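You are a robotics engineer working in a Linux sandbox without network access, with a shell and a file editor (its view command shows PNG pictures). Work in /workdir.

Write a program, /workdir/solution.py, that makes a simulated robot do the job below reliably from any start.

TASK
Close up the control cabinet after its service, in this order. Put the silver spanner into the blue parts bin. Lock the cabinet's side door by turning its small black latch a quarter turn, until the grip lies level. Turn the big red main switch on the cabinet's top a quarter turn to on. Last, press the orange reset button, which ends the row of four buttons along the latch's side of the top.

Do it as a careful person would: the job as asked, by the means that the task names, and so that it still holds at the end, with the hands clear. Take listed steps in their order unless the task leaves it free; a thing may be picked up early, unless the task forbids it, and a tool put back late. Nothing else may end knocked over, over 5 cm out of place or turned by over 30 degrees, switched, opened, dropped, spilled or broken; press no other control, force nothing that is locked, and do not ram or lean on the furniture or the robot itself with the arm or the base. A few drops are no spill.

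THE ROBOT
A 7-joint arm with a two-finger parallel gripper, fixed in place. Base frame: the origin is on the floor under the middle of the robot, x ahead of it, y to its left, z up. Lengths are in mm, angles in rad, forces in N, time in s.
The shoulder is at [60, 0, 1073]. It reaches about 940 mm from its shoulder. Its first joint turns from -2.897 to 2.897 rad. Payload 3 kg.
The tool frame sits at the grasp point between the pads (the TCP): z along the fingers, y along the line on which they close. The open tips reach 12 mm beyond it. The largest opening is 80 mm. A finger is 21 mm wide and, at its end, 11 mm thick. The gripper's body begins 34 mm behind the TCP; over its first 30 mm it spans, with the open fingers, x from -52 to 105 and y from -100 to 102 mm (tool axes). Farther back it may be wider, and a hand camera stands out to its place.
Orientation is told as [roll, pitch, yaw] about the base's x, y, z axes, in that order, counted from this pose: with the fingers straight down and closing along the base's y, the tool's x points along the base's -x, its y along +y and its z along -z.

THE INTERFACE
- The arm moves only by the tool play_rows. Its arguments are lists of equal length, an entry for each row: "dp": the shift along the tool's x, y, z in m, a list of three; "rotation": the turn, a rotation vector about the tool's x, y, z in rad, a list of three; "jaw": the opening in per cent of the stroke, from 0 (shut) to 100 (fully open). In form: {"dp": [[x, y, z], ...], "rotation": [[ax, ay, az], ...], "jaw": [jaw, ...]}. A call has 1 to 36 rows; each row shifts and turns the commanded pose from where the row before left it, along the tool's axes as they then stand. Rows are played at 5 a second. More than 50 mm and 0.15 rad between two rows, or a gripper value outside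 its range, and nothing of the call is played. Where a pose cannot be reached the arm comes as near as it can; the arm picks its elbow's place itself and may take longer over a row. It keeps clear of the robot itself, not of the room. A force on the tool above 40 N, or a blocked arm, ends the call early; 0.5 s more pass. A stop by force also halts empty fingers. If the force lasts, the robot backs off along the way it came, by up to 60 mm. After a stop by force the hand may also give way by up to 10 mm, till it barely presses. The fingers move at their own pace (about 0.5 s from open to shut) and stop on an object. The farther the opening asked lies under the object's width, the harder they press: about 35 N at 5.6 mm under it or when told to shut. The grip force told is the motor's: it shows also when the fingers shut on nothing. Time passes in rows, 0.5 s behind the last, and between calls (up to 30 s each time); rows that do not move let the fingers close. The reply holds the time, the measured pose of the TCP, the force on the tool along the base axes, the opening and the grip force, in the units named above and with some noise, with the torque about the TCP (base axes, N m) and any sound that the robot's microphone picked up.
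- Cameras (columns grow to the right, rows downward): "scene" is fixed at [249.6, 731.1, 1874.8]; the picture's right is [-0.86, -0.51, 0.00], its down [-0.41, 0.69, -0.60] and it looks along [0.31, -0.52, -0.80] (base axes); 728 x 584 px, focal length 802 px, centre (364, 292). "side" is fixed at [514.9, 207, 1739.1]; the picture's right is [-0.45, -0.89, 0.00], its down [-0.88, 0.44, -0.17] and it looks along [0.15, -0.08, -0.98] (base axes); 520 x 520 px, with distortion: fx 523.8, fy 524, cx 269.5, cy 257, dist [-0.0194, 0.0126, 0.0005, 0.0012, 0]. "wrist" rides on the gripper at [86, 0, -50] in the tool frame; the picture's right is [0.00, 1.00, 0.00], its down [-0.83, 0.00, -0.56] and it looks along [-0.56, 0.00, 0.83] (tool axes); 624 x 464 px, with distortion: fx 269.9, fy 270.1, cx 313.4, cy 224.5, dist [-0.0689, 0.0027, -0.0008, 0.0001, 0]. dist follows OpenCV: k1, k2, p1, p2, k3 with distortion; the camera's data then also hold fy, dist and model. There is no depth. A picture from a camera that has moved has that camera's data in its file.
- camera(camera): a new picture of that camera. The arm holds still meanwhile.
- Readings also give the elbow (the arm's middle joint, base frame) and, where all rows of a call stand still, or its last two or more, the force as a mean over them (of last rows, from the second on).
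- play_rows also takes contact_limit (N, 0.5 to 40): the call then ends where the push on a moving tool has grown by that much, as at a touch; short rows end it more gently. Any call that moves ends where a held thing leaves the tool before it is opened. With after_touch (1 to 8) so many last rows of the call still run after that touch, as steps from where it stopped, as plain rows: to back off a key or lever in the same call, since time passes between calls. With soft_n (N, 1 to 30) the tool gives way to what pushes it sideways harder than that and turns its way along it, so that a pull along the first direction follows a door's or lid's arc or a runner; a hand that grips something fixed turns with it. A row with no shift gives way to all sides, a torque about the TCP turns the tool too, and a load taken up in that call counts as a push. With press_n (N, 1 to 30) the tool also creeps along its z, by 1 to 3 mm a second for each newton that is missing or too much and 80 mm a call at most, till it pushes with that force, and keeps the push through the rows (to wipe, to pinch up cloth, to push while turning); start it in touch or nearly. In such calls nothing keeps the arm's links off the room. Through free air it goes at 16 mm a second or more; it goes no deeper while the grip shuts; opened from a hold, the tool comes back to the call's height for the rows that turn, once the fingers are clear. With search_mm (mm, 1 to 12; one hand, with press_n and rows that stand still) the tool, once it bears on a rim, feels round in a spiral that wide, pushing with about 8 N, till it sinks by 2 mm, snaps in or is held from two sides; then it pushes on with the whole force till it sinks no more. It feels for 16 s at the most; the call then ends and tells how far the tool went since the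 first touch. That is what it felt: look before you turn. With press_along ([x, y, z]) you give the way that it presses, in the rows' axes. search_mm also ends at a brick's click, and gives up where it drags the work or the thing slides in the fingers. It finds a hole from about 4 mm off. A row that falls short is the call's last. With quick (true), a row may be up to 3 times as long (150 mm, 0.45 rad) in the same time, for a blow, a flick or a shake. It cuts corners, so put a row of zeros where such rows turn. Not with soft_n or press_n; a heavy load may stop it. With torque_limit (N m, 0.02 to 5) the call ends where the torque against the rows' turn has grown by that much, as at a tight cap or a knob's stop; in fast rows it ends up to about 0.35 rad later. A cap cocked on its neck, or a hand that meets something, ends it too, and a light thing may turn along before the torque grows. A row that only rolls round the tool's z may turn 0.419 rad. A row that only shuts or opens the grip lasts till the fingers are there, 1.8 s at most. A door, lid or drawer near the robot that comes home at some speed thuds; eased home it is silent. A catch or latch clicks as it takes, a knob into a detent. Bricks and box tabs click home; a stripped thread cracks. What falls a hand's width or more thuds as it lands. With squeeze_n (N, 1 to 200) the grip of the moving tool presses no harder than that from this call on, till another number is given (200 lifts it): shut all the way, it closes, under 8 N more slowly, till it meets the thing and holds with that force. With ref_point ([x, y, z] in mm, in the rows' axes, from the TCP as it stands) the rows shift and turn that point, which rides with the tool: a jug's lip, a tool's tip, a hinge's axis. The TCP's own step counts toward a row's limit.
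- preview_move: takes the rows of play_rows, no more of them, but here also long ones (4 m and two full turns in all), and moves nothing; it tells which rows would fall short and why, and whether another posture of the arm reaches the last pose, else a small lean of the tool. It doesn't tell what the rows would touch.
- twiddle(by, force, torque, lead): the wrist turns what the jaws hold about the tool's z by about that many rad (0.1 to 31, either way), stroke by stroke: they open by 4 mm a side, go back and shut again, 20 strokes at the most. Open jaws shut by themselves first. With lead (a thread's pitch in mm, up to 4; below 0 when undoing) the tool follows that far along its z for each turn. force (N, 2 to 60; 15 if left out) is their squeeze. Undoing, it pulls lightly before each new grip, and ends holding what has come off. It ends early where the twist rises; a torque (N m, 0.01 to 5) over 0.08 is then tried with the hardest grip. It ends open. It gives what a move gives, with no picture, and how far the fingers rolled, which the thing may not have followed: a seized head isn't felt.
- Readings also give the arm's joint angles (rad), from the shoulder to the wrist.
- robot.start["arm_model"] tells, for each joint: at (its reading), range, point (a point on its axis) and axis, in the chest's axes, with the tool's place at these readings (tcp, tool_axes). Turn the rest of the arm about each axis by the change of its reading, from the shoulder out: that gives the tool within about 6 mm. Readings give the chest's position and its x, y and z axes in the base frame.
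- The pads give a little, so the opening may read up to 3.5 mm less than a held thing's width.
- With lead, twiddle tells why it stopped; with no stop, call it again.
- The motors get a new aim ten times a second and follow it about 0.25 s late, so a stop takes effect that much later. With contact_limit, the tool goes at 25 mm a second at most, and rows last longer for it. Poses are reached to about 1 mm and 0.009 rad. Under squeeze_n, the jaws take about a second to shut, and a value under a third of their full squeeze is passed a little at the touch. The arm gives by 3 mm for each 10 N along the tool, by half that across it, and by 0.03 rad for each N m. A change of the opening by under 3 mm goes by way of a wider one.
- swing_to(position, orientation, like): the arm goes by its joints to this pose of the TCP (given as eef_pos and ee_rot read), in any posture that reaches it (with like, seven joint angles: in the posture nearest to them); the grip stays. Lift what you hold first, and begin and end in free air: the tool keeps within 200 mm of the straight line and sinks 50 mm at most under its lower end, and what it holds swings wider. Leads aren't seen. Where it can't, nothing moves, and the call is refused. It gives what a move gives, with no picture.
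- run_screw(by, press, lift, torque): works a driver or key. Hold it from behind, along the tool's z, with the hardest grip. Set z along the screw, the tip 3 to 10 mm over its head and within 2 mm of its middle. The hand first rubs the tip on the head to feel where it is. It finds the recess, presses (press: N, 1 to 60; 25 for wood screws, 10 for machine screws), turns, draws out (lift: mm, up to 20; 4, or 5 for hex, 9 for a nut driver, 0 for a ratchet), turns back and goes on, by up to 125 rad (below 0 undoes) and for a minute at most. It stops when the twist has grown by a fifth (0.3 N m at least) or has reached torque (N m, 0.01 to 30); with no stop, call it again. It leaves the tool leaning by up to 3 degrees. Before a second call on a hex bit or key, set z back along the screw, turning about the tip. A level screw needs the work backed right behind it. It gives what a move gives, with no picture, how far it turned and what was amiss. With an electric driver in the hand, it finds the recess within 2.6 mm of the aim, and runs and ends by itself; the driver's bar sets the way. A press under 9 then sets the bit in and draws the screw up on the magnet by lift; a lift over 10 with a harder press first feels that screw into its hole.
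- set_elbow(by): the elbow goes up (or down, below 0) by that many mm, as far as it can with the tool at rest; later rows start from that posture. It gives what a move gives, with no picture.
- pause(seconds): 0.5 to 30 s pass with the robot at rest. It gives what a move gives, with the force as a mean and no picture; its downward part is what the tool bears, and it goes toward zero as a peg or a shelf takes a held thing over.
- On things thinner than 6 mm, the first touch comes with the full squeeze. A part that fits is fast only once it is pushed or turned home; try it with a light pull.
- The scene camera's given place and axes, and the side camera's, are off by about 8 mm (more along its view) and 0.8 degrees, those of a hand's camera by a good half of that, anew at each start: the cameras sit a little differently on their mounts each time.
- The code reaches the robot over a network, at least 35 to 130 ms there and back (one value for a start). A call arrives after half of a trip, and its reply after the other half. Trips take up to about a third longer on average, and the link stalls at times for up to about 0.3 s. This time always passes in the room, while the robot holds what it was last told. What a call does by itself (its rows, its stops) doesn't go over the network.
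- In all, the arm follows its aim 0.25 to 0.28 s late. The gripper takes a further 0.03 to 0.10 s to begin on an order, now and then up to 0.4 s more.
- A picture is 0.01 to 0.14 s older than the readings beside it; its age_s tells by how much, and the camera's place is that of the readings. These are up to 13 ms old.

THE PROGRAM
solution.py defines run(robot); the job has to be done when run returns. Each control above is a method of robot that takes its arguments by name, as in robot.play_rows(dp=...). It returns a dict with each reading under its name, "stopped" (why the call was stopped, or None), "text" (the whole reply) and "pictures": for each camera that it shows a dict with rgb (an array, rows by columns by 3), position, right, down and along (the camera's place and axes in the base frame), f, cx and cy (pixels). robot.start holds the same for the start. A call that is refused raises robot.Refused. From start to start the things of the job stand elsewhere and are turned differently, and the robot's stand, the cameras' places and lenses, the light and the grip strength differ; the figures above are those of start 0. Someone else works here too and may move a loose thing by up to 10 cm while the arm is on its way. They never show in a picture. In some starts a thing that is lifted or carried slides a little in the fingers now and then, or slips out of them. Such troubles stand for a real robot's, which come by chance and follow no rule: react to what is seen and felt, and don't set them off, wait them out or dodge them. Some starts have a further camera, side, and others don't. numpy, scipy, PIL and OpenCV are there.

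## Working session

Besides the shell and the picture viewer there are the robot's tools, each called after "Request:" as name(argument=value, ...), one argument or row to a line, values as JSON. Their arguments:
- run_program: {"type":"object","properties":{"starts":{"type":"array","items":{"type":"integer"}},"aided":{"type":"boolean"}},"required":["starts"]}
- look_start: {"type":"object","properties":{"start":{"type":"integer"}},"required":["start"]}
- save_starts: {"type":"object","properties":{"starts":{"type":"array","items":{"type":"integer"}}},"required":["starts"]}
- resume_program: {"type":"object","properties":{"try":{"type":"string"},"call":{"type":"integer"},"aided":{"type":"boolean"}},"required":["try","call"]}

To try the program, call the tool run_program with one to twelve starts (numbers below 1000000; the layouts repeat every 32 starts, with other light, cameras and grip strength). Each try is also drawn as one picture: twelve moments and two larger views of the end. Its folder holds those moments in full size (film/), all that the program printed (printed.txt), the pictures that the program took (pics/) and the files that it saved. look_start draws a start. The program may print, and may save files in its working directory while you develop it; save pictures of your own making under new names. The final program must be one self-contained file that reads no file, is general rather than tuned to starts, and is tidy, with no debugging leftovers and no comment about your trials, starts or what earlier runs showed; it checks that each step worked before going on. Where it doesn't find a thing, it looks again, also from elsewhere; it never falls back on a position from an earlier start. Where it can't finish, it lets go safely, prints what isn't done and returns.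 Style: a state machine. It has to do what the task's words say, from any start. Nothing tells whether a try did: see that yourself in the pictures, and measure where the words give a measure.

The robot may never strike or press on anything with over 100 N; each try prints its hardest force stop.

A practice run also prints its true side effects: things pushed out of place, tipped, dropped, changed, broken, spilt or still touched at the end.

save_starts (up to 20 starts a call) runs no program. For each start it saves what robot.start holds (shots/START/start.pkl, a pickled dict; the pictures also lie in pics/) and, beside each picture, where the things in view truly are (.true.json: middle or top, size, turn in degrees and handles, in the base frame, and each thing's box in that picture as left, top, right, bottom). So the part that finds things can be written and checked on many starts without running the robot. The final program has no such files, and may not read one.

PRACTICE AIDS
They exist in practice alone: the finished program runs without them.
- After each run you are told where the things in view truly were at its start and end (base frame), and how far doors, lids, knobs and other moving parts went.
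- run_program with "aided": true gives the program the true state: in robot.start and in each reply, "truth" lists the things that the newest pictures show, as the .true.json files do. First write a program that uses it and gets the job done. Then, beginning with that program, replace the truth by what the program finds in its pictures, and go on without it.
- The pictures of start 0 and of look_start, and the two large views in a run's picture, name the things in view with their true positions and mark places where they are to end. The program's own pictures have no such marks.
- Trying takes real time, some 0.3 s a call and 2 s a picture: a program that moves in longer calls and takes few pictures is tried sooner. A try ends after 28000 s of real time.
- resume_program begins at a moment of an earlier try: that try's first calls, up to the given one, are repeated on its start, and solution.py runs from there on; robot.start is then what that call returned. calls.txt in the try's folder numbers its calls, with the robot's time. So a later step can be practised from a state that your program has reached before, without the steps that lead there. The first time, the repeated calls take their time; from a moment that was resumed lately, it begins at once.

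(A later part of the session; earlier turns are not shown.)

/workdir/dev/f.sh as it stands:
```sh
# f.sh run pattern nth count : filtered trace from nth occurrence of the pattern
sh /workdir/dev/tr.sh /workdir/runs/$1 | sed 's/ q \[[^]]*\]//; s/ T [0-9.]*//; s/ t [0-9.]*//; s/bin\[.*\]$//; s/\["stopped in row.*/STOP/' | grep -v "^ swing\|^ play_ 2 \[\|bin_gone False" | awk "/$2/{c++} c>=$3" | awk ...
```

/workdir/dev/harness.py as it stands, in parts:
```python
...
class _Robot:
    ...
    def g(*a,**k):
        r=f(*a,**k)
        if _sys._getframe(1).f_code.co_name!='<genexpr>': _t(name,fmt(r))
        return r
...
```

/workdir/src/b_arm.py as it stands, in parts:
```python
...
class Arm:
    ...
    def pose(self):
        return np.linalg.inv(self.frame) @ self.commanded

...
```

Request:
run_program(
  starts=[4,6,19,20,27,29,13,8,31,22,24,12],
  aided=true,
)

```text
start 4: the program ran to its end; ended at 217 s after 116 calls; force stops 0; side effects: none; picture: runs/025_start4/film.png
truly, at the start (base frame, mm): spanner middle [465.0, 660.0, 734.0], turned 0.0 degrees; parts bin middle [422.0, 835.0, 792.0], turned 6.0 degrees; cabinet latch middle [266.0, 438.0, 602.0], turned to 0.0 degrees (shut 0.0, open 90.0); main switch middle [416.0, 465.0, 753.0], turned to 0.0 degrees (shut 0.0, open 90.0); reset button middle [322.0, 428.0, 743.0], slid to -0.0 (shut 0.0, open 4.0)
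truly, at the end (base frame, mm): spanner middle [436.0, 856.0, 738.0], turned -101.0 degrees; parts bin middle [424.0, 835.0, 792.0], turned 7.0 degrees; cabinet latch middle [266.0, 436.0, 600.0], turned to 89.8 degrees (shut 0.0, open 90.0); main switch middle [418.0, 465.0, 753.0], turned to 90.0 degrees (shut 0.0, open 90.0); reset button middle [322.0, 428.0, 743.0], slid to -0.0 (shut 0.0, open 4.0); belt stop button middle [322.0, 472.0, 738.0], slid to -0.0 (shut 0.0, open 4.0); belt back button middle [322.0, 522.0, 738.0], slid to -0.0 (shut 0.0, open 4.0); belt start button middle [322.0, 572.0, 738.0], slid to -0.0 (shut 0.0, open 4.0); vacuum on button middle [512.0, 428.0, 743.0], slid to -0.0 (shut 0.0, open 4.0); vacuum off button middle [512.0, 472.0, 738.0], slid to -0.0 (shut 0.0, open 4.0); lift down button middle [512.0, 522.0, 738.0], slid to -0.0 (shut 0.0, open 4.0); lift up button middle [512.0, 572.0, 738.0], slid to -0.0 (shut 0.0, open 4.0); control pendant middle [411.0, 338.0, 602.0], turned 0.0 degrees; emergency stop middle [533.0, 294.0, 613.0], slid to 0.0 (shut 0.0, open 7.0)
truly, parts that move: cabinet latch turns from 0 (shut) to 90 (open) degrees: 0 at the start, 0 to 89.8 on the way, 89.8 at the end; main switch turns from 0 (shut) to 90 (open) degrees: 0 at the start, 0 to 90 on the way, 90 at the end; reset button slides from 0 (shut) to 4 (open) mm: -0 at the start, -0 to 2.7 on the way, -0 at the end; belt stop button slides from 0 (shut) to 4 (open) mm: -0 at the start, -0 to -0 on the way, -0 at the end; vacuum off button slides from 0 (shut) to 4 (open) mm: -0 at the start, -0 to -0 on the way, -0 at the end; vacuum on button slides from 0 (shut) to 4 (open) mm: -0 at the start, -0 to -0 on the way, -0 at the end; belt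 back button slides from 0 (shut) to 4 (open) mm: -0 at the start, -0 to -0 on the way, -0 at the end; lift down button slides from 0 (shut) to 4 (open) mm: -0 at the start, -0 to -0 on the way, -0 at the end
.. SLIDE_BIN [bin61] SURVEY CHOOSE GRASP STOW [ner142] CHECK_BIN RETURN_BIN [ner60] [bin61] CHECK_BIN ..ok

start 6: the program ran to its end; ended at 167 s after 87 calls; force stops 0; side effects: none; picture: runs/025_start6/film.png
truly, at the start (base frame, mm): spanner middle [420.0, 629.0, 734.0], turned 0.0 degrees; parts bin middle [457.0, 815.0, 792.0], turned 38.0 degrees; cabinet latch middle [266.0, 438.0, 602.0], turned to 0.0 degrees (shut 0.0, open 90.0); main switch middle [416.0, 465.0, 753.0], turned to 0.0 degrees (shut 0.0, open 90.0); reset button middle [322.0, 428.0, 743.0], slid to -0.0 (shut 0.0, open 4.0)
truly, at the end (base frame, mm): spanner middle [452.0, 832.0, 738.0], turned -67.0 degrees; parts bin middle [457.0, 815.0, 792.0], turned 38.0 degrees; cabinet latch middle [266.0, 436.0, 600.0], turned to 90.0 degrees (shut 0.0, open 90.0); main switch middle [418.0, 465.0, 753.0], turned to 90.0 degrees (shut 0.0, open 90.0); reset button middle [322.0, 428.0, 743.0], slid to -0.0 (shut 0.0, open 4.0); belt stop button middle [322.0, 472.0, 738.0], slid to -0.0 (shut 0.0, open 4.0); belt back button middle [322.0, 522.0, 738.0], slid to -0.0 (shut 0.0, open 4.0); belt start button middle [322.0, 572.0, 738.0], slid to -0.0 (shut 0.0, open 4.0); vacuum on button middle [512.0, 428.0, 743.0], slid to -0.0 (shut 0.0, open 4.0); vacuum off button middle [512.0, 472.0, 738.0], slid to -0.0 (shut 0.0, open 4.0); lift down button middle [512.0, 522.0, 738.0], slid to -0.0 (shut 0.0, open 4.0); lift up button middle [512.0,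 572.0, 738.0], slid to -0.0 (shut 0.0, open 4.0); control pendant middle [411.0, 338.0, 602.0], turned 0.0 degrees; pendant power button middle [533.0, 316.0, 667.0], slid to -0.0 (shut 0.0, open 3.0); emergency stop middle [533.0, 294.0, 613.0], slid to 0.0 (shut 0.0, open 7.0)
truly, parts that move: cabinet latch turns from 0 (shut) to 90 (open) degrees: 0 at the start, 0 to 90 on the way, 90 at the end; main switch turns from 0 (shut) to 90 (open) degrees: 0 at the start, 0 to 90 on the way, 90 at the end; reset button slides from 0 (shut) to 4 (open) mm: -0 at the start, -0 to 2.7 on the way, -0 at the end; belt stop button slides from 0 (shut) to 4 (open) mm: -0 at the start, -0 to -0 on the way, -0 at the end; vacuum off button slides from 0 (shut) to 4 (open) mm: -0 at the start, -0 to -0 on the way, -0 at the end; vacuum on button slides from 0 (shut) to 4 (open) mm: -0 at the start, -0 to -0 on the way, -0 at the end; belt back button slides from 0 (shut) to 4 (open) mm: -0 at the start, -0 to -0 on the way, -0 at the end; lift down button slides from 0 (shut) to 4 (open) mm: -0 at the start, -0 to -0 on the way, -0 at the end
.. DRAG [ner27] CHOOSE GRASP STOW [ner137] CHECK_BIN ..ok

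start 19: the program ran to its end; ended at 273 s after 138 calls; force stops 0; side effects: none; picture: runs/025_start19/film.png
truly, at the start (base frame, mm): spanner middle [721.0, 57.0, 734.0], turned -45.0 degrees; parts bin middle [877.0, 136.0, 792.0], turned 144.0 degrees; cabinet latch middle [498.0, 51.0, 602.0], turned to 0.0 degrees (shut 0.0, open 90.0); main switch middle [623.0, -36.0, 753.0], turned to 0.0 degrees (shut 0.0, open 90.0); reset button middle [530.0, 4.0, 743.0], slid to -0.0 (shut 0.0, open 4.0); belt stop button middle [561.0, 36.0, 738.0], slid to -0.0 (shut 0.0, open 4.0)
truly, at the end (base frame, mm): spanner middle [888.0, 164.0, 738.0], turned -105.0 degrees; parts bin middle [878.0, 134.0, 792.0], turned 143.0 degrees; cabinet latch middle [496.0, 50.0, 600.0], turned to 89.8 degrees (shut 0.0, open 90.0); main switch middle [624.0, -37.0, 753.0], turned to 90.0 degrees (shut 0.0, open 90.0); reset button middle [530.0, 4.0, 743.0], slid to -0.0 (shut 0.0, open 4.0); belt stop button middle [561.0, 36.0, 738.0], slid to -0.0 (shut 0.0, open 4.0); belt back button middle [597.0, 71.0, 738.0], slid to -0.0 (shut 0.0, open 4.0); belt start button middle [632.0, 106.0, 738.0], slid to -0.0 (shut 0.0, open 4.0); vacuum on button middle [665.0, -130.0, 743.0], slid to -0.0 (shut 0.0, open 4.0); vacuum off button middle [696.0, -99.0, 738.0], slid to -0.0 (shut 0.0, open 4.0); lift down button middle [731.0, -63.0, 738.0], slid to -0.0 (shut 0.0, open 4.0); lift up button middle [767.0, -28.0, 738.0], slid to -0.0 (shut 0.0, open 4.0); control pendant middle [529.0, -122.0, 602.0], turned -45.0 degrees; pendant power button middle [600.0, -224.0, 667.0], slid to -0.0 (shut 0.0, open 3.0); emergency stop middle [585.0,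 -239.0, 613.0], slid to 0.0 (shut 0.0, open 7.0)
truly, parts that move: cabinet latch turns from 0 (shut) to 90 (open) degrees: 0 at the start, 0 to 89.8 on the way, 89.8 at the end; main switch turns from 0 (shut) to 90 (open) degrees: 0 at the start, 0 to 90 on the way, 90 at the end; reset button slides from 0 (shut) to 4 (open) mm: -0 at the start, -0 to 3.3 on the way, -0 at the end; belt stop button slides from 0 (shut) to 4 (open) mm: -0 at the start, -0 to -0 on the way, -0 at the end; vacuum off button slides from 0 (shut) to 4 (open) mm: -0 at the start, -0 to -0 on the way, -0 at the end; vacuum on button slides from 0 (shut) to 4 (open) mm: -0 at the start, -0 to -0 on the way, -0 at the end; belt back button slides from 0 (shut) to 4 (open) mm: -0 at the start, -0 to -0 on the way, -0 at the end; lift down button slides from 0 (shut) to 4 (open) mm: -0 at the start, -0 to -0 on the way, -0 at the end
.. SLIDE_BIN [bin128] SURVEY CHOOSE DRAG [ner10] CHOOSE GRASP STOW [ner121] CHECK_BIN RETURN_BIN [ner128] [bin128] CHECK_BIN ..ok

start 20: the program ran to its end; ended at 270 s after 153 calls; force stops 0; side effects: none; picture: runs/025_start20/film.png
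truly, at the start (base frame, mm): spanner middle [723.0, -82.0, 734.0], turned -45.0 degrees; parts bin middle [885.0, 36.0, 792.0], turned 135.0 degrees; cabinet latch middle [498.0, -90.0, 602.0], turned to 0.0 degrees (shut 0.0, open 90.0); main switch middle [623.0, -177.0, 753.0], turned to 0.0 degrees (shut 0.0, open 90.0); reset button middle [530.0, -137.0, 743.0], slid to -0.0 (shut 0.0, open 4.0); belt start button middle [632.0, -35.0, 738.0], slid to -0.0 (shut 0.0, open 4.0); belt back button middle [597.0, -70.0, 738.0], slid to -0.0 (shut 0.0, open 4.0)
truly, at the end (base frame, mm): spanner middle [881.0, 67.0, 738.0], turned 53.0 degrees; parts bin middle [879.0, 65.0, 792.0], turned 141.0 degrees; cabinet latch middle [498.0, -90.0, 602.0], turned to -0.0 degrees (shut 0.0, open 90.0); main switch middle [623.0, -177.0, 753.0], turned to 0.0 degrees (shut 0.0, open 90.0); reset button middle [530.0, -137.0, 743.0], slid to -0.0 (shut 0.0, open 4.0); belt start button middle [632.0, -35.0, 738.0], slid to -0.0 (shut 0.0, open 4.0); lift up button middle [767.0, -169.0, 738.0], slid to -0.0 (shut 0.0, open 4.0); belt back button middle [597.0, -70.0, 738.0], slid to -0.0 (shut 0.0, open 4.0); top column stage middle [1092.0, 286.0, 903.0], slid to -0.0 (shut -125.0, open 125.0); lift down button middle [731.0, -205.0, 738.0], slid to -0.0 (shut 0.0, open 4.0); belt stop button middle [561.0, -106.0, 738.0], slid to -0.0 (shut 0.0, open 4.0); vacuum off button middle [696.0, -240.0, 738.0], slid to -0.0 (shut 0.0, open 4.0); vacuum on button middle [665.0, -271.0, 743.0], slid to -0.0 (shut 0.0, open 4.0)
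truly, parts that move: cabinet latch turns from 0 (shut) to 90 (open) degrees: 0 at the start, 0 to 0 on the way, -0 at the end; main switch turns from 0 (shut) to 90 (open) degrees: 0 at the start, 0 to 0 on the way, 0 at the end; reset button slides from 0 (shut) to 4 (open) mm: -0 at the start, -0 to -0 on the way, -0 at the end; belt start button slides from 0 (shut) to 4 (open) mm: -0 at the start, -0 to -0 on the way, -0 at the end; belt back button slides from 0 (shut) to 4 (open) mm: -0 at the start, -0 to -0 on the way, -0 at the end; belt stop button slides from 0 (shut) to 4 (open) mm: -0 at the start, -0 to -0 on the way, -0 at the end; vacuum on button slides from 0 (shut) to 4 (open) mm: -0 at the start, -0 to -0 on the way, -0 at the end; vacuum off button slides from 0 (shut) to 4 (open) mm: -0 at the start, -0 to -0 on the way, -0 at the end
.. SLIDE_BIN [bin120] SURVEY CHOOSE DRAG [ner8] CHOOSE GRASP STOW [ner95] CHECK_BIN RETURN_BIN [ner81] [bin81] CHECK_BIN RETURN_BIN CHECK_BIN RETURN_BIN CHECK_BIN RETURN_BIN CHECK_BIN Stopped: RETURN_BIN keeps failing. Not done: lock the door; turn the main switch on; press the reset button.

start 27: the program ran to its end; ended at 322 s after 177 calls; force stops 0; side effects: none; picture: runs/025_start27/film.png
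truly, at the start (base frame, mm): spanner middle [194.0, 824.0, 734.0], turned 57.0 degrees; parts bin middle [14.0, 927.0, 792.0], turned -134.0 degrees; cabinet latch middle [232.0, 568.0, 602.0], turned to 0.0 degrees (shut 0.0, open 90.0); main switch middle [319.0, 694.0, 753.0], turned to 0.0 degrees (shut 0.0, open 90.0); reset button middle [279.0, 601.0, 743.0], slid to -0.0 (shut 0.0, open 4.0)
truly, at the end (base frame, mm): spanner middle [19.0, 956.0, 738.0], turned -59.0 degrees; parts bin middle [14.0, 928.0, 792.0], turned -134.0 degrees; cabinet latch middle [233.0, 567.0, 600.0], turned to 89.9 degrees (shut 0.0, open 90.0); main switch middle [320.0, 695.0, 753.0], turned to 90.0 degrees (shut 0.0, open 90.0); reset button middle [279.0, 601.0, 743.0], slid to -0.0 (shut 0.0, open 4.0); belt stop button middle [248.0, 632.0, 738.0], slid to -0.0 (shut 0.0, open 4.0); belt back button middle [212.0, 667.0, 738.0], slid to -0.0 (shut 0.0, open 4.0); belt start button middle [177.0, 703.0, 738.0], slid to -0.0 (shut 0.0, open 4.0); vacuum on button middle [413.0, 735.0, 743.0], slid to -0.0 (shut 0.0, open 4.0); vacuum off button middle [382.0, 766.0, 738.0], slid to -0.0 (shut 0.0, open 4.0); lift down button middle [347.0, 802.0, 738.0], slid to -0.0 (shut 0.0, open 4.0); lift up button middle [311.0, 837.0, 738.0], slid to -0.0 (shut 0.0, open 4.0); control pendant middle [406.0, 600.0, 602.0], turned 45.0 degrees; emergency stop middle [522.0, 656.0, 613.0], slid to 0.0 (shut 0.0, open 7.0)
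truly, parts that move: cabinet latch turns from 0 (shut) to 90 (open) degrees: 0 at the start, 0 to 89.9 on the way, 89.9 at the end; main switch turns from 0 (shut) to 90 (open) degrees: 0 at the start, 0 to 90 on the way, 90 at the end; reset button slides from 0 (shut) to 4 (open) mm: -0 at the start, -0 to 2.6 on the way, -0 at the end; vacuum off button slides from 0 (shut) to 4 (open) mm: -0 at the start, -0 to -0 on the way, -0 at the end; belt stop button slides from 0 (shut) to 4 (open) mm: -0 at the start, -0 to -0 on the way, -0 at the end; lift down button slides from 0 (shut) to 4 (open) mm: -0 at the start, -0 to -0 on the way, -0 at the end; vacuum on button slides from 0 (shut) to 4 (open) mm: -0 at the start, -0 to -0 on the way, -0 at the end; belt back button slides from 0 (shut) to 4 (open) mm: -0 at the start, -0 to -0 on the way, -0 at the end
.. SLIDE_BIN [bin17] SURVEY CHOOSE DRAG [ner19] CHOOSE GRASP STOW CHECK_BIN SURVEY CHOOSE GRASP STOW [ner137] CHECK_BIN RETURN_BIN [ner15] [bin16] CHECK_BIN ..ok

start 29: the program ran to its end; ended at 175 s after 87 calls; force stops 0; side effects: none; picture: runs/025_start29/film.png
truly, at the start (base frame, mm): spanner middle [646.0, 553.0, 734.0], turned -9.0 degrees; parts bin middle [639.0, 730.0, 792.0], turned 15.0 degrees; cabinet latch middle [516.0, 288.0, 602.0], turned to 0.0 degrees (shut 0.0, open 90.0); main switch middle [666.0, 315.0, 753.0], turned to 0.0 degrees (shut 0.0, open 90.0); reset button middle [572.0, 278.0, 743.0], slid to -0.0 (shut 0.0, open 4.0); belt stop button middle [572.0, 322.0, 738.0], slid to -0.0 (shut 0.0, open 4.0); belt back button middle [572.0, 372.0, 738.0], slid to -0.0 (shut 0.0, open 4.0)
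truly, at the end (base frame, mm): spanner middle [639.0, 723.0, 738.0], turned 90.0 degrees; parts bin middle [639.0, 730.0, 792.0], turned 15.0 degrees; cabinet latch middle [516.0, 286.0, 600.0], turned to 89.9 degrees (shut 0.0, open 90.0); main switch middle [668.0, 315.0, 753.0], turned to 90.0 degrees (shut 0.0, open 90.0); reset button middle [572.0, 278.0, 743.0], slid to -0.0 (shut 0.0, open 4.0); belt stop button middle [572.0, 322.0, 738.0], slid to -0.0 (shut 0.0, open 4.0); belt back button middle [572.0, 372.0, 738.0], slid to -0.0 (shut 0.0, open 4.0); belt start button middle [572.0, 422.0, 738.0], slid to -0.0 (shut 0.0, open 4.0); vacuum on button middle [762.0, 278.0, 743.0], slid to -0.0 (shut 0.0, open 4.0); vacuum off button middle [762.0, 322.0, 738.0], slid to -0.0 (shut 0.0, open 4.0); lift down button middle [762.0, 372.0, 738.0], slid to -0.0 (shut 0.0, open 4.0); lift up button middle [762.0, 422.0, 738.0], slid to -0.0 (shut 0.0, open 4.0); control pendant middle [661.0, 188.0, 602.0], turned 0.0 degrees; emergency stop middle [783.0, 144.0, 613.0], slid to 0.0 (shut 0.0, open 7.0)
truly, parts that move: cabinet latch turns from 0 (shut) to 90 (open) degrees: 0 at the start, 0 to 89.9 on the way, 89.9 at the end; main switch turns from 0 (shut) to 90 (open) degrees: 0 at the start, 0 to 90 on the way, 90 at the end; reset button slides from 0 (shut) to 4 (open) mm: -0 at the start, -0 to 2.8 on the way, -0 at the end; belt stop button slides from 0 (shut) to 4 (open) mm: -0 at the start, -0 to -0 on the way, -0 at the end; belt back button slides from 0 (shut) to 4 (open) mm: -0 at the start, -0 to -0 on the way, -0 at the end; vacuum off button slides from 0 (shut) to 4 (open) mm: -0 at the start, -0 to -0 on the way, -0 at the end; vacuum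 on button slides from 0 (shut) to 4 (open) mm: -0 at the start, -0 to -0 on the way, -0 at the end; lift down button slides from 0 (shut) to 4 (open) mm: -0 at the start, -0 to -0 on the way, -0 at the end
.. DRAG [ner66] CHOOSE GRASP STOW [ner125] CHECK_BIN ..ok

start 13: the program ran to its end; ended at 415 s after 154 calls; force stops 0; side effects: none; picture: runs/025_start13/film.png
truly, at the start (base frame, mm): spanner middle [773.0, -58.0, 734.0], turned 152.0 degrees; parts bin middle [899.0, 118.0, 792.0], turned -46.0 degrees; cabinet latch middle [498.0, -90.0, 602.0], turned to 0.0 degrees (shut 0.0, open 90.0); main switch middle [623.0, -177.0, 753.0], turned to 0.0 degrees (shut 0.0, open 90.0); reset button middle [530.0, -137.0, 743.0], slid to -0.0 (shut 0.0, open 4.0); belt stop button middle [561.0, -106.0, 738.0], slid to -0.0 (shut 0.0, open 4.0); belt back button middle [597.0, -70.0, 738.0], slid to -0.0 (shut 0.0, open 4.0); belt start button middle [632.0, -35.0, 738.0], slid to -0.0 (shut 0.0, open 4.0)
truly, at the end (base frame, mm): spanner middle [849.0, 51.0, 778.0], turned 93.0 degrees; parts bin middle [899.0, 119.0, 792.0], turned -46.0 degrees; cabinet latch middle [496.0, -91.0, 600.0], turned to 89.8 degrees (shut 0.0, open 90.0); main switch middle [624.0, -179.0, 753.0], turned to 90.0 degrees (shut 0.0, open 90.0); reset button middle [530.0, -137.0, 743.0], slid to -0.0 (shut 0.0, open 4.0); belt stop button middle [561.0, -106.0, 738.0], slid to -0.0 (shut 0.0, open 4.0); belt back button middle [597.0, -70.0, 738.0], slid to -0.0 (shut 0.0, open 4.0); belt start button middle [632.0, -35.0, 738.0], slid to -0.0 (shut 0.0, open 4.0); vacuum on button middle [665.0, -271.0, 743.0], slid to -0.0 (shut 0.0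, open 4.0); vacuum off button middle [696.0, -240.0, 738.0], slid to -0.0 (shut 0.0, open 4.0); lift down button middle [731.0, -205.0, 738.0], slid to -0.0 (shut 0.0, open 4.0); lift up button middle [767.0, -169.0, 738.0], slid to -0.0 (shut 0.0, open 4.0); control pendant middle [529.0, -264.0, 602.0], turned -45.0 degrees; emergency stop middle [585.0, -381.0, 613.0], slid to 0.0 (shut 0.0, open 7.0)
truly, parts that move: cabinet latch turns from 0 (shut) to 90 (open) degrees: 0 at the start, 0 to 89.8 on the way, 89.8 at the end; main switch turns from 0 (shut) to 90 (open) degrees: 0 at the start, 0 to 90 on the way, 90 at the end; reset button slides from 0 (shut) to 4 (open) mm: -0 at the start, -0 to 2.9 on the way, -0 at the end; belt stop button slides from 0 (shut) to 4 (open) mm: -0 at the start, -0 to -0 on the way, -0 at the end; belt back button slides from 0 (shut) to 4 (open) mm: -0 at the start, -0 to -0 on the way, -0 at the end; belt start button slides from 0 (shut) to 4 (open) mm: -0 at the start, -0 to -0 on the way, -0 at the end; vacuum on button slides from 0 (shut) to 4 (open) mm: -0 at the start, -0 to -0 on the way, -0 at the end; vacuum off button slides from 0 (shut) to 4 (open) mm: -0 at the start, -0 to -0 on the way, -0 at the end
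.. DRAG [ner30] CHOOSE GRASP STOW CHECK_BIN SURVEY INSPECT CHECK_BIN SURVEY INSPECT CHECK_BIN ..ok

start 8: the program ran to its end; ended at 270 s after 120 calls; force stops 0; side effects: none; picture: runs/025_start8/film.png
truly, at the start (base frame, mm): spanner middle [693.0, 510.0, 734.0], turned 0.0 degrees; parts bin middle [644.0, 685.0, 792.0], turned -126.0 degrees; cabinet latch middle [516.0, 288.0, 602.0], turned to 0.0 degrees (shut 0.0, open 90.0); main switch middle [666.0, 315.0, 753.0], turned to 0.0 degrees (shut 0.0, open 90.0); reset button middle [572.0, 278.0, 743.0], slid to -0.0 (shut 0.0, open 4.0)
truly, at the end (base frame, mm): spanner middle [630.0, 688.0, 772.0], turned -18.0 degrees; parts bin middle [667.0, 666.0, 792.0], turned -127.0 degrees; cabinet latch middle [516.0, 286.0, 600.0], turned to 89.8 degrees (shut 0.0, open 90.0); main switch middle [668.0, 315.0, 753.0], turned to 90.0 degrees (shut 0.0, open 90.0); reset button middle [572.0, 278.0, 743.0], slid to -0.0 (shut 0.0, open 4.0); belt stop button middle [572.0, 322.0, 738.0], slid to -0.0 (shut 0.0, open 4.0); belt back button middle [572.0, 372.0, 738.0], slid to -0.0 (shut 0.0, open 4.0); belt start button middle [572.0, 422.0, 738.0], slid to -0.0 (shut 0.0, open 4.0); vacuum on button middle [762.0, 278.0, 743.0], slid to -0.0 (shut 0.0, open 4.0); vacuum off button middle [762.0, 322.0, 738.0], slid to -0.0 (shut 0.0, open 4.0); lift down button middle [762.0, 372.0, 738.0], slid to -0.0 (shut 0.0, open 4.0); lift up button middle [762.0, 422.0, 738.0], slid to -0.0 (shut 0.0, open 4.0); control pendant middle [661.0, 188.0, 602.0], turned 0.0 degrees; pendant power button middle [783.0, 166.0, 667.0], slid to -0.0 (shut 0.0, open 3.0); emergency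 stop middle [783.0, 144.0, 613.0], slid to 0.0 (shut 0.0, open 7.0)
truly, parts that move: cabinet latch turns from 0 (shut) to 90 (open) degrees: 0 at the start, 0 to 89.8 on the way, 89.8 at the end; main switch turns from 0 (shut) to 90 (open) degrees: 0 at the start, 0 to 90 on the way, 90 at the end; reset button slides from 0 (shut) to 4 (open) mm: -0 at the start, -0 to 2.9 on the way, -0 at the end; belt stop button slides from 0 (shut) to 4 (open) mm: -0 at the start, -0 to -0 on the way, -0 at the end; vacuum off button slides from 0 (shut) to 4 (open) mm: -0 at the start, -0 to -0 on the way, -0 at the end; belt back button slides from 0 (shut) to 4 (open) mm: -0 at the start, -0 to -0 on the way, -0 at the end; lift down button slides from 0 (shut) to 4 (open) mm: -0 at the start, -0 to -0 on the way, -0 at the end; vacuum on button slides from 0 (shut) to 4 (open) mm: -0 at the start, -0 to -0 on the way, -0 at the end
.. DRAG [bin30] [ner69] CHOOSE GRASP STOW [ner102] CHECK_BIN SURVEY INSPECT CHECK_BIN ..ok

start 31: the program ran to its end; ended at 212 s after 114 calls; force stops 0; side effects: none; picture: runs/025_start31/film.png
truly, at the start (base frame, mm): spanner middle [797.0, 391.0, 734.0], turned -176.0 degrees; parts bin middle [746.0, 585.0, 792.0], turned -129.0 degrees; cabinet latch middle [616.0, 188.0, 602.0], turned to 0.0 degrees (shut 0.0, open 90.0); main switch middle [766.0, 215.0, 753.0], turned to 0.0 degrees (shut 0.0, open 90.0); reset button middle [672.0, 178.0, 743.0], slid to -0.0 (shut 0.0, open 4.0)
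truly, at the end (base frame, mm): spanner middle [748.0, 600.0, 738.0], turned 148.0 degrees; parts bin middle [746.0, 585.0, 792.0], turned -129.0 degrees; cabinet latch middle [616.0, 186.0, 600.0], turned to 90.0 degrees (shut 0.0, open 90.0); main switch middle [768.0, 215.0, 753.0], turned to 90.0 degrees (shut 0.0, open 90.0); reset button middle [672.0, 178.0, 743.0], slid to -0.0 (shut 0.0, open 4.0); belt stop button middle [672.0, 222.0, 738.0], slid to -0.0 (shut 0.0, open 4.0); belt back button middle [672.0, 272.0, 738.0], slid to -0.0 (shut 0.0, open 4.0); belt start button middle [672.0, 322.0, 738.0], slid to -0.0 (shut 0.0, open 4.0); vacuum on button middle [862.0, 178.0, 743.0], slid to -0.0 (shut 0.0, open 4.0); vacuum off button middle [862.0, 222.0, 738.0], slid to -0.0 (shut 0.0, open 4.0); lift down button middle [862.0, 272.0, 738.0], slid to -0.0 (shut 0.0, open 4.0); lift up button middle [862.0, 322.0, 738.0], slid to -0.0 (shut 0.0, open 4.0); control pendant middle [761.0, 88.0, 602.0], turned 0.0 degrees; pendant power button middle [883.0, 66.0, 667.0], slid to -0.0 (shut 0.0, open 3.0); emergency stop middle [883.0, 44.0, 613.0], slid to 0.0 (shut 0.0, open 7.0)
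truly, parts that move: cabinet latch turns from 0 (shut) to 90 (open) degrees: 0 at the start, 0 to 90 on the way, 90 at the end; main switch turns from 0 (shut) to 90 (open) degrees: 0 at the start, 0 to 90 on the way, 90 at the end; reset button slides from 0 (shut) to 4 (open) mm: -0 at the start, -0 to 2.6 on the way, -0 at the end; vacuum off button slides from 0 (shut) to 4 (open) mm: -0 at the start, -0 to -0 on the way, -0 at the end; lift down button slides from 0 (shut) to 4 (open) mm: -0 at the start, -0 to -0 on the way, -0 at the end; vacuum on button slides from 0 (shut) to 4 (open) mm: -0 at the start, -0 to -0 on the way, -0 at the end; belt stop button slides from 0 (shut) to 4 (open) mm: -0 at the start, -0 to -0 on the way, -0 at the end; belt back button slides from 0 (shut) to 4 (open) mm: -0 at the start, -0 to -0 on the way, -0 at the end
.. DRAG [ner49] CHOOSE DRAG [ner18] CHOOSE GRASP STOW CHECK_BIN ..ok

start 22: the program ran to its end; ended at 592 s after 321 calls; force stops 1, the hardest at 40 N; side effects: none; picture: runs/025_start22/film.png
truly, at the start (base frame, mm): spanner middle [670.0, 462.0, 734.0], turned 0.0 degrees; parts bin middle [622.0, 702.0, 792.0], turned -26.0 degrees; cabinet latch middle [516.0, 288.0, 602.0], turned to 0.0 degrees (shut 0.0, open 90.0); main switch middle [666.0, 315.0, 753.0], turned to 0.0 degrees (shut 0.0, open 90.0); reset button middle [572.0, 278.0, 743.0], slid to -0.0 (shut 0.0, open 4.0)
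truly, at the end (base frame, mm): spanner middle [619.0, 728.0, 738.0], turned 52.0 degrees; parts bin middle [625.0, 709.0, 792.0], turned -26.0 degrees; cabinet latch middle [516.0, 286.0, 600.0], turned to 89.7 degrees (shut 0.0, open 90.0); main switch middle [668.0, 315.0, 753.0], turned to 90.0 degrees (shut 0.0, open 90.0); reset button middle [572.0, 278.0, 743.0], slid to -0.0 (shut 0.0, open 4.0); belt stop button middle [572.0, 322.0, 738.0], slid to -0.0 (shut 0.0, open 4.0); belt back button middle [572.0, 372.0, 738.0], slid to -0.0 (shut 0.0, open 4.0); belt start button middle [572.0, 422.0, 738.0], slid to -0.0 (shut 0.0, open 4.0); vacuum on button middle [762.0, 278.0, 743.0], slid to -0.0 (shut 0.0, open 4.0); vacuum off button middle [762.0, 322.0, 738.0], slid to -0.0 (shut 0.0, open 4.0); lift down button middle [762.0, 372.0, 738.0], slid to -0.0 (shut 0.0, open 4.0); lift up button middle [762.0, 422.0, 738.0], slid to -0.0 (shut 0.0, open 4.0); control pendant middle [661.0, 188.0, 602.0], turned 0.0 degrees; pendant power button middle [783.0, 166.0, 667.0], slid to -0.0 (shut 0.0, open 3.0); emergency stop middle [783.0, 144.0, 613.0], slid to 0.0 (shut 0.0, open 7.0)
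truly, parts that move: cabinet latch turns from 0 (shut) to 90 (open) degrees: 0 at the start, 0 to 89.8 on the way, 89.7 at the end; main switch turns from 0 (shut) to 90 (open) degrees: 0 at the start, 0 to 90 on the way, 90 at the end; reset button slides from 0 (shut) to 4 (open) mm: -0 at the start, -0 to 2.8 on the way, -0 at the end; belt stop button slides from 0 (shut) to 4 (open) mm: -0 at the start, -0 to -0 on the way, -0 at the end; belt back button slides from 0 (shut) to 4 (open) mm: -0 at the start, -0 to -0 on the way, -0 at the end; vacuum off button slides from 0 (shut) to 4 (open) mm: -0 at the start, -0 to -0 on the way, -0 at the end; vacuum on button slides from 0 (shut) to 4 (open) mm: -0 at the start, -0 to -0 on the way, -0 at the end; lift down button slides from 0 (shut) to 4 (open) mm: -0 at the start, -0 to -0 on the way, -0 at the end
.. DRAG [ner61] [ner8] [ner21] SURVEY CHOOSE SLIDE_BIN [bin28] SURVEY CHOOSE DRAG [ner58] CHOOSE GRASP STOW THUD CHECK_BIN SURVEY CHOOSE DRAG [ner13] CHOOSE GRASP STOW CHECK_BIN SURVEY CHOOSE GRASP STOW CHECK_BIN SURVEY CHOOSE GRASP STOW CHECK_BIN SURVEY CHOOSE GRASP STOW [ner105] CHECK_BIN RETURN_BIN [ner26] [bin25] CHECK_BIN ..ok

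start 24: the program ran to its end; ended at 177 s after 86 calls; force stops 0; side effects: none; picture: runs/025_start24/film.png
truly, at the start (base frame, mm): spanner middle [351.0, 681.0, 734.0], turned 17.0 degrees; parts bin middle [430.0, 844.0, 792.0], turned -109.0 degrees; cabinet latch middle [266.0, 438.0, 602.0], turned to 0.0 degrees (shut 0.0, open 90.0); main switch middle [416.0, 465.0, 753.0], turned to 0.0 degrees (shut 0.0, open 90.0); reset button middle [322.0, 428.0, 743.0], slid to -0.0 (shut 0.0, open 4.0)
truly, at the end (base frame, mm): spanner middle [409.0, 828.0, 738.0], turned -6.0 degrees; parts bin middle [430.0, 844.0, 792.0], turned -109.0 degrees; cabinet latch middle [266.0, 436.0, 600.0], turned to 90.0 degrees (shut 0.0, open 90.0); main switch middle [418.0, 465.0, 753.0], turned to 90.0 degrees (shut 0.0, open 90.0); reset button middle [322.0, 428.0, 743.0], slid to -0.0 (shut 0.0, open 4.0); belt stop button middle [322.0, 472.0, 738.0], slid to -0.0 (shut 0.0, open 4.0); belt back button middle [322.0, 522.0, 738.0], slid to -0.0 (shut 0.0, open 4.0); belt start button middle [322.0, 572.0, 738.0], slid to -0.0 (shut 0.0, open 4.0); vacuum on button middle [512.0, 428.0, 743.0], slid to -0.0 (shut 0.0, open 4.0); vacuum off button middle [512.0, 472.0, 738.0], slid to -0.0 (shut 0.0, open 4.0); lift down button middle [512.0, 522.0, 738.0], slid to -0.0 (shut 0.0, open 4.0); lift up button middle [512.0, 572.0, 738.0], slid to -0.0 (shut 0.0, open 4.0); control pendant middle [411.0, 338.0, 602.0], turned 0.0 degrees; emergency stop middle [533.0, 294.0, 613.0], slid to 0.0 (shut 0.0, open 7.0)
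truly, parts that move: cabinet latch turns from 0 (shut) to 90 (open) degrees: 0 at the start, 0 to 90 on the way, 90 at the end; main switch turns from 0 (shut) to 90 (open) degrees: 0 at the start, 0 to 90 on the way, 90 at the end; reset button slides from 0 (shut) to 4 (open) mm: -0 at the start, -0 to 2.7 on the way, -0 at the end; belt stop button slides from 0 (shut) to 4 (open) mm: -0 at the start, -0 to -0 on the way, -0 at the end; vacuum on button slides from 0 (shut) to 4 (open) mm: -0 at the start, -0 to -0 on the way, -0 at the end; vacuum off button slides from 0 (shut) to 4 (open) mm: -0 at the start, -0 to -0 on the way, -0 at the end; belt back button slides from 0 (shut) to 4 (open) mm: -0 at the start, -0 to -0 on the way, -0 at the end; lift down button slides from 0 (shut) to 4 (open) mm: -0 at the start, -0 to -0 on the way, -0 at the end
.. DRAG [ner30] CHOOSE GRASP STOW [ner135] CHECK_BIN ..ok

start 12: the program ran to its end; ended at 219 s after 111 calls; force stops 0; side effects: none; picture: runs/025_start12/film.png
truly, at the start (base frame, mm): spanner middle [520.0, 517.0, 734.0], turned 0.0 degrees; parts bin middle [560.0, 691.0, 792.0], turned 136.0 degrees; cabinet latch middle [366.0, 338.0, 602.0], turned to 0.0 degrees (shut 0.0, open 90.0); main switch middle [516.0, 365.0, 753.0], turned to 0.0 degrees (shut 0.0, open 90.0); reset button middle [422.0, 328.0, 743.0], slid to -0.0 (shut 0.0, open 4.0)
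truly, at the end (base frame, mm): spanner middle [537.0, 750.0, 738.0], turned 37.0 degrees; parts bin middle [517.0, 733.0, 792.0], turned 139.0 degrees; cabinet latch middle [366.0, 336.0, 600.0], turned to 89.9 degrees (shut 0.0, open 90.0); main switch middle [518.0, 365.0, 753.0], turned to 90.0 degrees (shut 0.0, open 90.0); reset button middle [422.0, 328.0, 743.0], slid to -0.0 (shut 0.0, open 4.0); belt stop button middle [422.0, 372.0, 738.0], slid to -0.0 (shut 0.0, open 4.0); belt back button middle [422.0, 422.0, 738.0], slid to -0.0 (shut 0.0, open 4.0); belt start button middle [422.0, 472.0, 738.0], slid to -0.0 (shut 0.0, open 4.0); vacuum on button middle [612.0, 328.0, 743.0], slid to -0.0 (shut 0.0, open 4.0); vacuum off button middle [612.0, 372.0, 738.0], slid to -0.0 (shut 0.0, open 4.0); lift down button middle [612.0, 422.0, 738.0], slid to -0.0 (shut 0.0, open 4.0); lift up button middle [612.0, 472.0, 738.0], slid to -0.0 (shut 0.0, open 4.0); control pendant middle [511.0, 238.0, 602.0], turned 0.0 degrees; emergency stop middle [633.0, 194.0, 613.0], slid to 0.0 (shut 0.0, open 7.0)
truly, parts that move: cabinet latch turns from 0 (shut) to 90 (open) degrees: 0 at the start, 0 to 89.9 on the way, 89.9 at the end; main switch turns from 0 (shut) to 90 (open) degrees: 0 at the start, 0 to 90 on the way, 90 at the end; reset button slides from 0 (shut) to 4 (open) mm: -0 at the start, -0 to 2.9 on the way, -0 at the end; belt stop button slides from 0 (shut) to 4 (open) mm: -0 at the start, -0 to -0 on the way, -0 at the end; belt back button slides from 0 (shut) to 4 (open) mm: -0 at the start, -0 to -0 on the way, -0 at the end; vacuum off button slides from 0 (shut) to 4 (open) mm: -0 at the start, -0 to -0 on the way, -0 at the end; lift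 down button slides from 0 (shut) to 4 (open) mm: -0 at the start, -0 to -0 on the way, -0 at the end; vacuum on button slides from 0 (shut) to 4 (open) mm: -0 at the start, -0 to -0 on the way, -0 at the end
.. SLIDE_BIN [bin60] SURVEY CHOOSE DRAG [ner29] CHOOSE GRASP STOW [ner101] CHECK_BIN ..ok
```

```bash
cd /workdir; cat > dev/g.sh <<'EOF'
# g.sh run pattern nth count [width]
grep -v "bin_gone False" /workdir/runs/$1/trace.txt | sed 's/ q \[[^]]*\]//; s/ T [0-9.]*//; s/ t [0-9.]*//; s/array//g; s/\[.stopped in row \([0-9]*\): the force on the tool changed[^]]*\]/TOUCH\1/; s/; the commanded pose[^]]*//; s/contact_limit/cl/; s/  */ /g' | grep -v "^ swing\|^ play_ 2 \[[^]]*\] F [^]]*\] open [0-9.]* *$" | awk "/$2/{c++} c>=$3" | awk '!(/^ pic/ && p==substr($0,index($0,"("))){print} /^ pic/{p=substr($0,index($0,"("))}' | head -$4 | cut -c1-${5:-170}
EOF
sh dev/g.sh 025_start12 ^CHOOSE 1 18; echo; sh dev/g.sh 025_start20 ^CHOOSE 1 16; sh dev/g.sh 025_start20 ^RETURN_BIN 1 30; echo; sh dev/g.sh 025_start27 ^CHOOSE 1 14
```

```text
CHOOSE
 plan_for ('SLIDE_BIN', ([ 37.5 , 216.15, 113. ]), ([ 0., 0., -1.]), ([-60, 60, 0]))
SLIDE_BIN
 pic 6 ('spanner', ([ 3., 153., 4., -0., 1.])) ('parts bin', ([ 43., 327., 62., 136., 0.]))
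 play_ 2 {'cl': 5} [ 37.6 216.1 198.4] F [0.6, 0.5, 0.2] open 40.2 
 play_ 3 {'cl': 5} [ 36.8 215.9 145.2] F [0.4, -1.0, 1.4] open 40.2 MOVED parts bin [-43. 42. 0.]
 play_ 2 {'cl': 4} [ 36.7 215.4 113.1] F [-0.6, 0.3, 0.0] open 40.2 
 play_ 2 {'squeeze_n': 15} [ 36.7 215.4 113.2] F [0.0, 1.0, -0.3] open 0.0 
 play_ 6 [ 37.2 216. 215.5] F [0.3, 0.9, 0.2] open 40.0 
SURVEY
 pic 8 ('spanner', ([ 3., 153., 4., -0., 1.])) ('parts bin', ([ 0., 369., 62., 139., 0.]))
 find_bin [ -1.06 369.22 139.6 ]
 find_spanner (([ 4., 152., -1.]), 4.0, 0.71, 1.0)
CHOOSE
 plan_for ('DRAG', ([ 4., 152., 18.]), ([ 0., 0., -1.]), ([30, 0, 0]))
DRAG
 find_spanner (([ 2., 152., -2.]), 4.0, 0.56, 1.0)
 play_ 5 {'cl': 5} [ 3.8 151.4 83.7] F [0.4, -0.1, -0.2] open 0.0 

CHOOSE
 plan_for ('SLIDE_BIN', ([-39.78, 336.04, 113. ]), ([ 0., 0., -1.]), ([-105, 60, 0]))
SLIDE_BIN
 pic 6 ('spanner', ([ 3., 140., 4., -0., 1.])) ('parts bin', ([ 34., 338., 62., 180., 0.]))
 play_ 2 {'cl': 5} [-39.3 337.6 198.1] F [0.3, 0.0, -0.2] open 40.0 
 play_ 3 {'cl': 5} [-41.2 335. 146.1] F [0.5, -0.4, 0.4] open 40.0 
 play_ 2 {'cl': 5} [-39.6 336.4 145. ] F [0.0, 0.1, -0.6] open 40.0 
 play_ 2 {'cl': 4} [-39.5 336.4 114. ] F [-0.8, 0.0, -0.3] open 40.0 
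 play_ 2 {'squeeze_n': 15} [-39.5 336.5 114.3] F [-0.3, 0.7, 0.7] open 2.8 G 15.4 
 play_ 2 {'squeeze_n': 15} [-39.5 336.4 114.3] F [-0.2, 0.5, 2.5] open 2.8 G 15.0 
 play_ 17 {'cl': 10} [-142.5 397.6 113.8] F [0.0, -1.0, 3.9] open 2.8 G 14.1 MOVED parts bin [-30. 116. -1.]
 play_ 6 [-144.1 396.3 216.5] F [-0.1, -0.1, 0.5] open 40.4 
SURVEY
 pic 8 ('spanner', ([ 3., 140., 4., -0., 1.])) ('parts bin', ([-70., 399., 63., 180., 0.]))
 find_bin [-69.27 397.07 -0.06]
 find_spanner (([ 4., 138., -1.]), 4.0, 0.71, 1.0)
RETURN_BIN
 pic 21 ('spanner', ([-70., 402., 8., 91., 1.])) ('parts bin', ([-70., 399., 62., 180., 0.]))
 play_ 2 {'cl': 5} [-142.3 397.6 196.8] F [0.3, 0.7, -0.1] open 39.6 
 play_ 3 {'cl': 5} [-143.3 398.3 144.3] F [0.0, -0.5, 0.3] open 39.6 
 play_ 2 {'cl': 5} [-139.8 396.8 144.9] F [-0.3, -0.2, -0.7] open 39.6 
 play_ 2 {'cl': 4} [-139.1 396.4 112.3] F [0.0, -0.2, -0.6] open 39.6 
 play_ 2 {'cl': 4} [-141.6 397.3 113.7] F [-0.6, 0.3, 0.5] open 39.6 
 play_ 2 {'squeeze_n': 15} [-141.4 397.6 114. ] F [-1.2, 0.8, 1.2] open 3.1 G 14.4 
 play_ 2 {'squeeze_n': 15} [-141.2 397.6 113.9] F [-1.8, 1.9, 1.5] open 3.1 G 14.9 
 play_ 17 {'cl': 10} [-71. 353.3 115.8] F [-4.7, 1.8, 2.2] open 3.1 G 15.2 TOUCH13 MOVED spanner [ 19. -79. 1.] MOVED parts bin [ 19. -79. 1.]
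 play_ 5 [-68.5 355.5 214.7] F [-0.5, 0.2, 0.7] open 40.0 
CHECK_BIN
 pic 23 ('spanner', ([ -0., 361., 8., 93., 1.])) ('parts bin', ([ 0., 357., 62., 182., 0.]))
 spanner_in_bin True
RETURN_BIN
 play_ 2 {'cl': 5} [-71.6 353.2 197.7] F [0.4, -0.4, -0.1] open 40.0 
 play_ 3 {'cl': 5} [-71.5 353.2 146.4] F [0.2, 0.1, 0.8] open 40.0 
 play_ 2 {'cl': 4} [-71.1 352.8 114.5] F [1.1, -0.6, 0.6] open 40.0 
 play_ 2 {'squeeze_n': 15} [-71.4 352.7 114.9] F [-2.1, 1.1, 1.6] open 2.6 G 14.9 
 play_ 2 {'squeeze_n': 15} [-72.3 354.3 114.2] F [-8.3, 1.1, 5.7] open 3.0 G 15.8 
 play_ 2 {'squeeze_n': 15} [-72.3 354.3 114.2] F [-8.5, 1.8, 5.7] open 3.0 G 15.1 
 play_ 6 {'cl': 10} [-69.9 353.3 114.8] F [-1.1, 1.2, 1.5] open 3.1 G 14.5 TOUCH2 
 play_ 6 [-69.4 351.6 213.5] F [0.6, -0.5, -0.5] open 40.1 
CHECK_BIN
 pic 26 ('spanner', ([ 2., 361., 8., 94., 1.])) ('parts bin', ([ 2., 357., 62., 182., 0.]))
 spanner_in_bin True
RETURN_BIN
 play_ 2 {'cl': 5} [-69.2 353.5 198.3] F [-0.2, -0.2, 0.6] open 40.1 
 play_ 3 {'cl': 5} [-69.4 353.3 146.5] F [0.5, -0.4, 0.1] open 40.1 
 play_ 2 {'cl': 4} [-68.6 354. 113.6] F [0.2, -0.7, -0.1] open 40.1 

CHOOSE
 plan_for ('SLIDE_BIN', ([-122.64, 295.48, 113. ]), ([-0. , 0.34, -0.94]), ([ 0, 30, 0]))
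SLIDE_BIN
 pic 6 ('spanner', ([ 3., 182., 4., 12., 1.])) ('parts bin', ([ -51., 382., 62., -179., 0.]))
 play_ 2 {'cl': 5} [-122.2 294.2 199.1] F [-0.3, -0.1, 0.8] open 40.0 
 play_ 3 {'cl': 5} [-122.4 296.4 146.4] F [0.0, 0.2, -0.6] open 40.0 
 play_ 2 {'cl': 4} [-121.4 295.2 114.1] F [0.3, 0.3, 0.5] open 40.0 
 play_ 2 {'squeeze_n': 15} [-121.1 295.4 114.5] F [-1.7, -1.8, 0.8] open 2.8 G 14.5 
 play_ 2 {'squeeze_n': 15} [-121.8 295.2 114.1] F [0.9, 1.4, 3.9] open 3.2 G 14.4 
 play_ 2 {'squeeze_n': 15} [-122. 295.2 114.1] F [0.8, -0.6, 3.1] open 3.2 G 14.0 
 play_ 5 {'cl': 10} [-122.1 312. 114.1] F [1.0, -0.1, 1.6] open 3.1 G 14.2 TOUCH4 MOVED parts bin [-12. 12. 0.]
 play_ 6 [-121.1 311.4 214.1] F [0.1, -0.2, -0.1] open 40.2 
SURVEY
 pic 8 ('spanner', ([ 3., 182., 4., 12., 1.])) ('parts bin', ([ -50., 399., 62., -179., 0.]))
```

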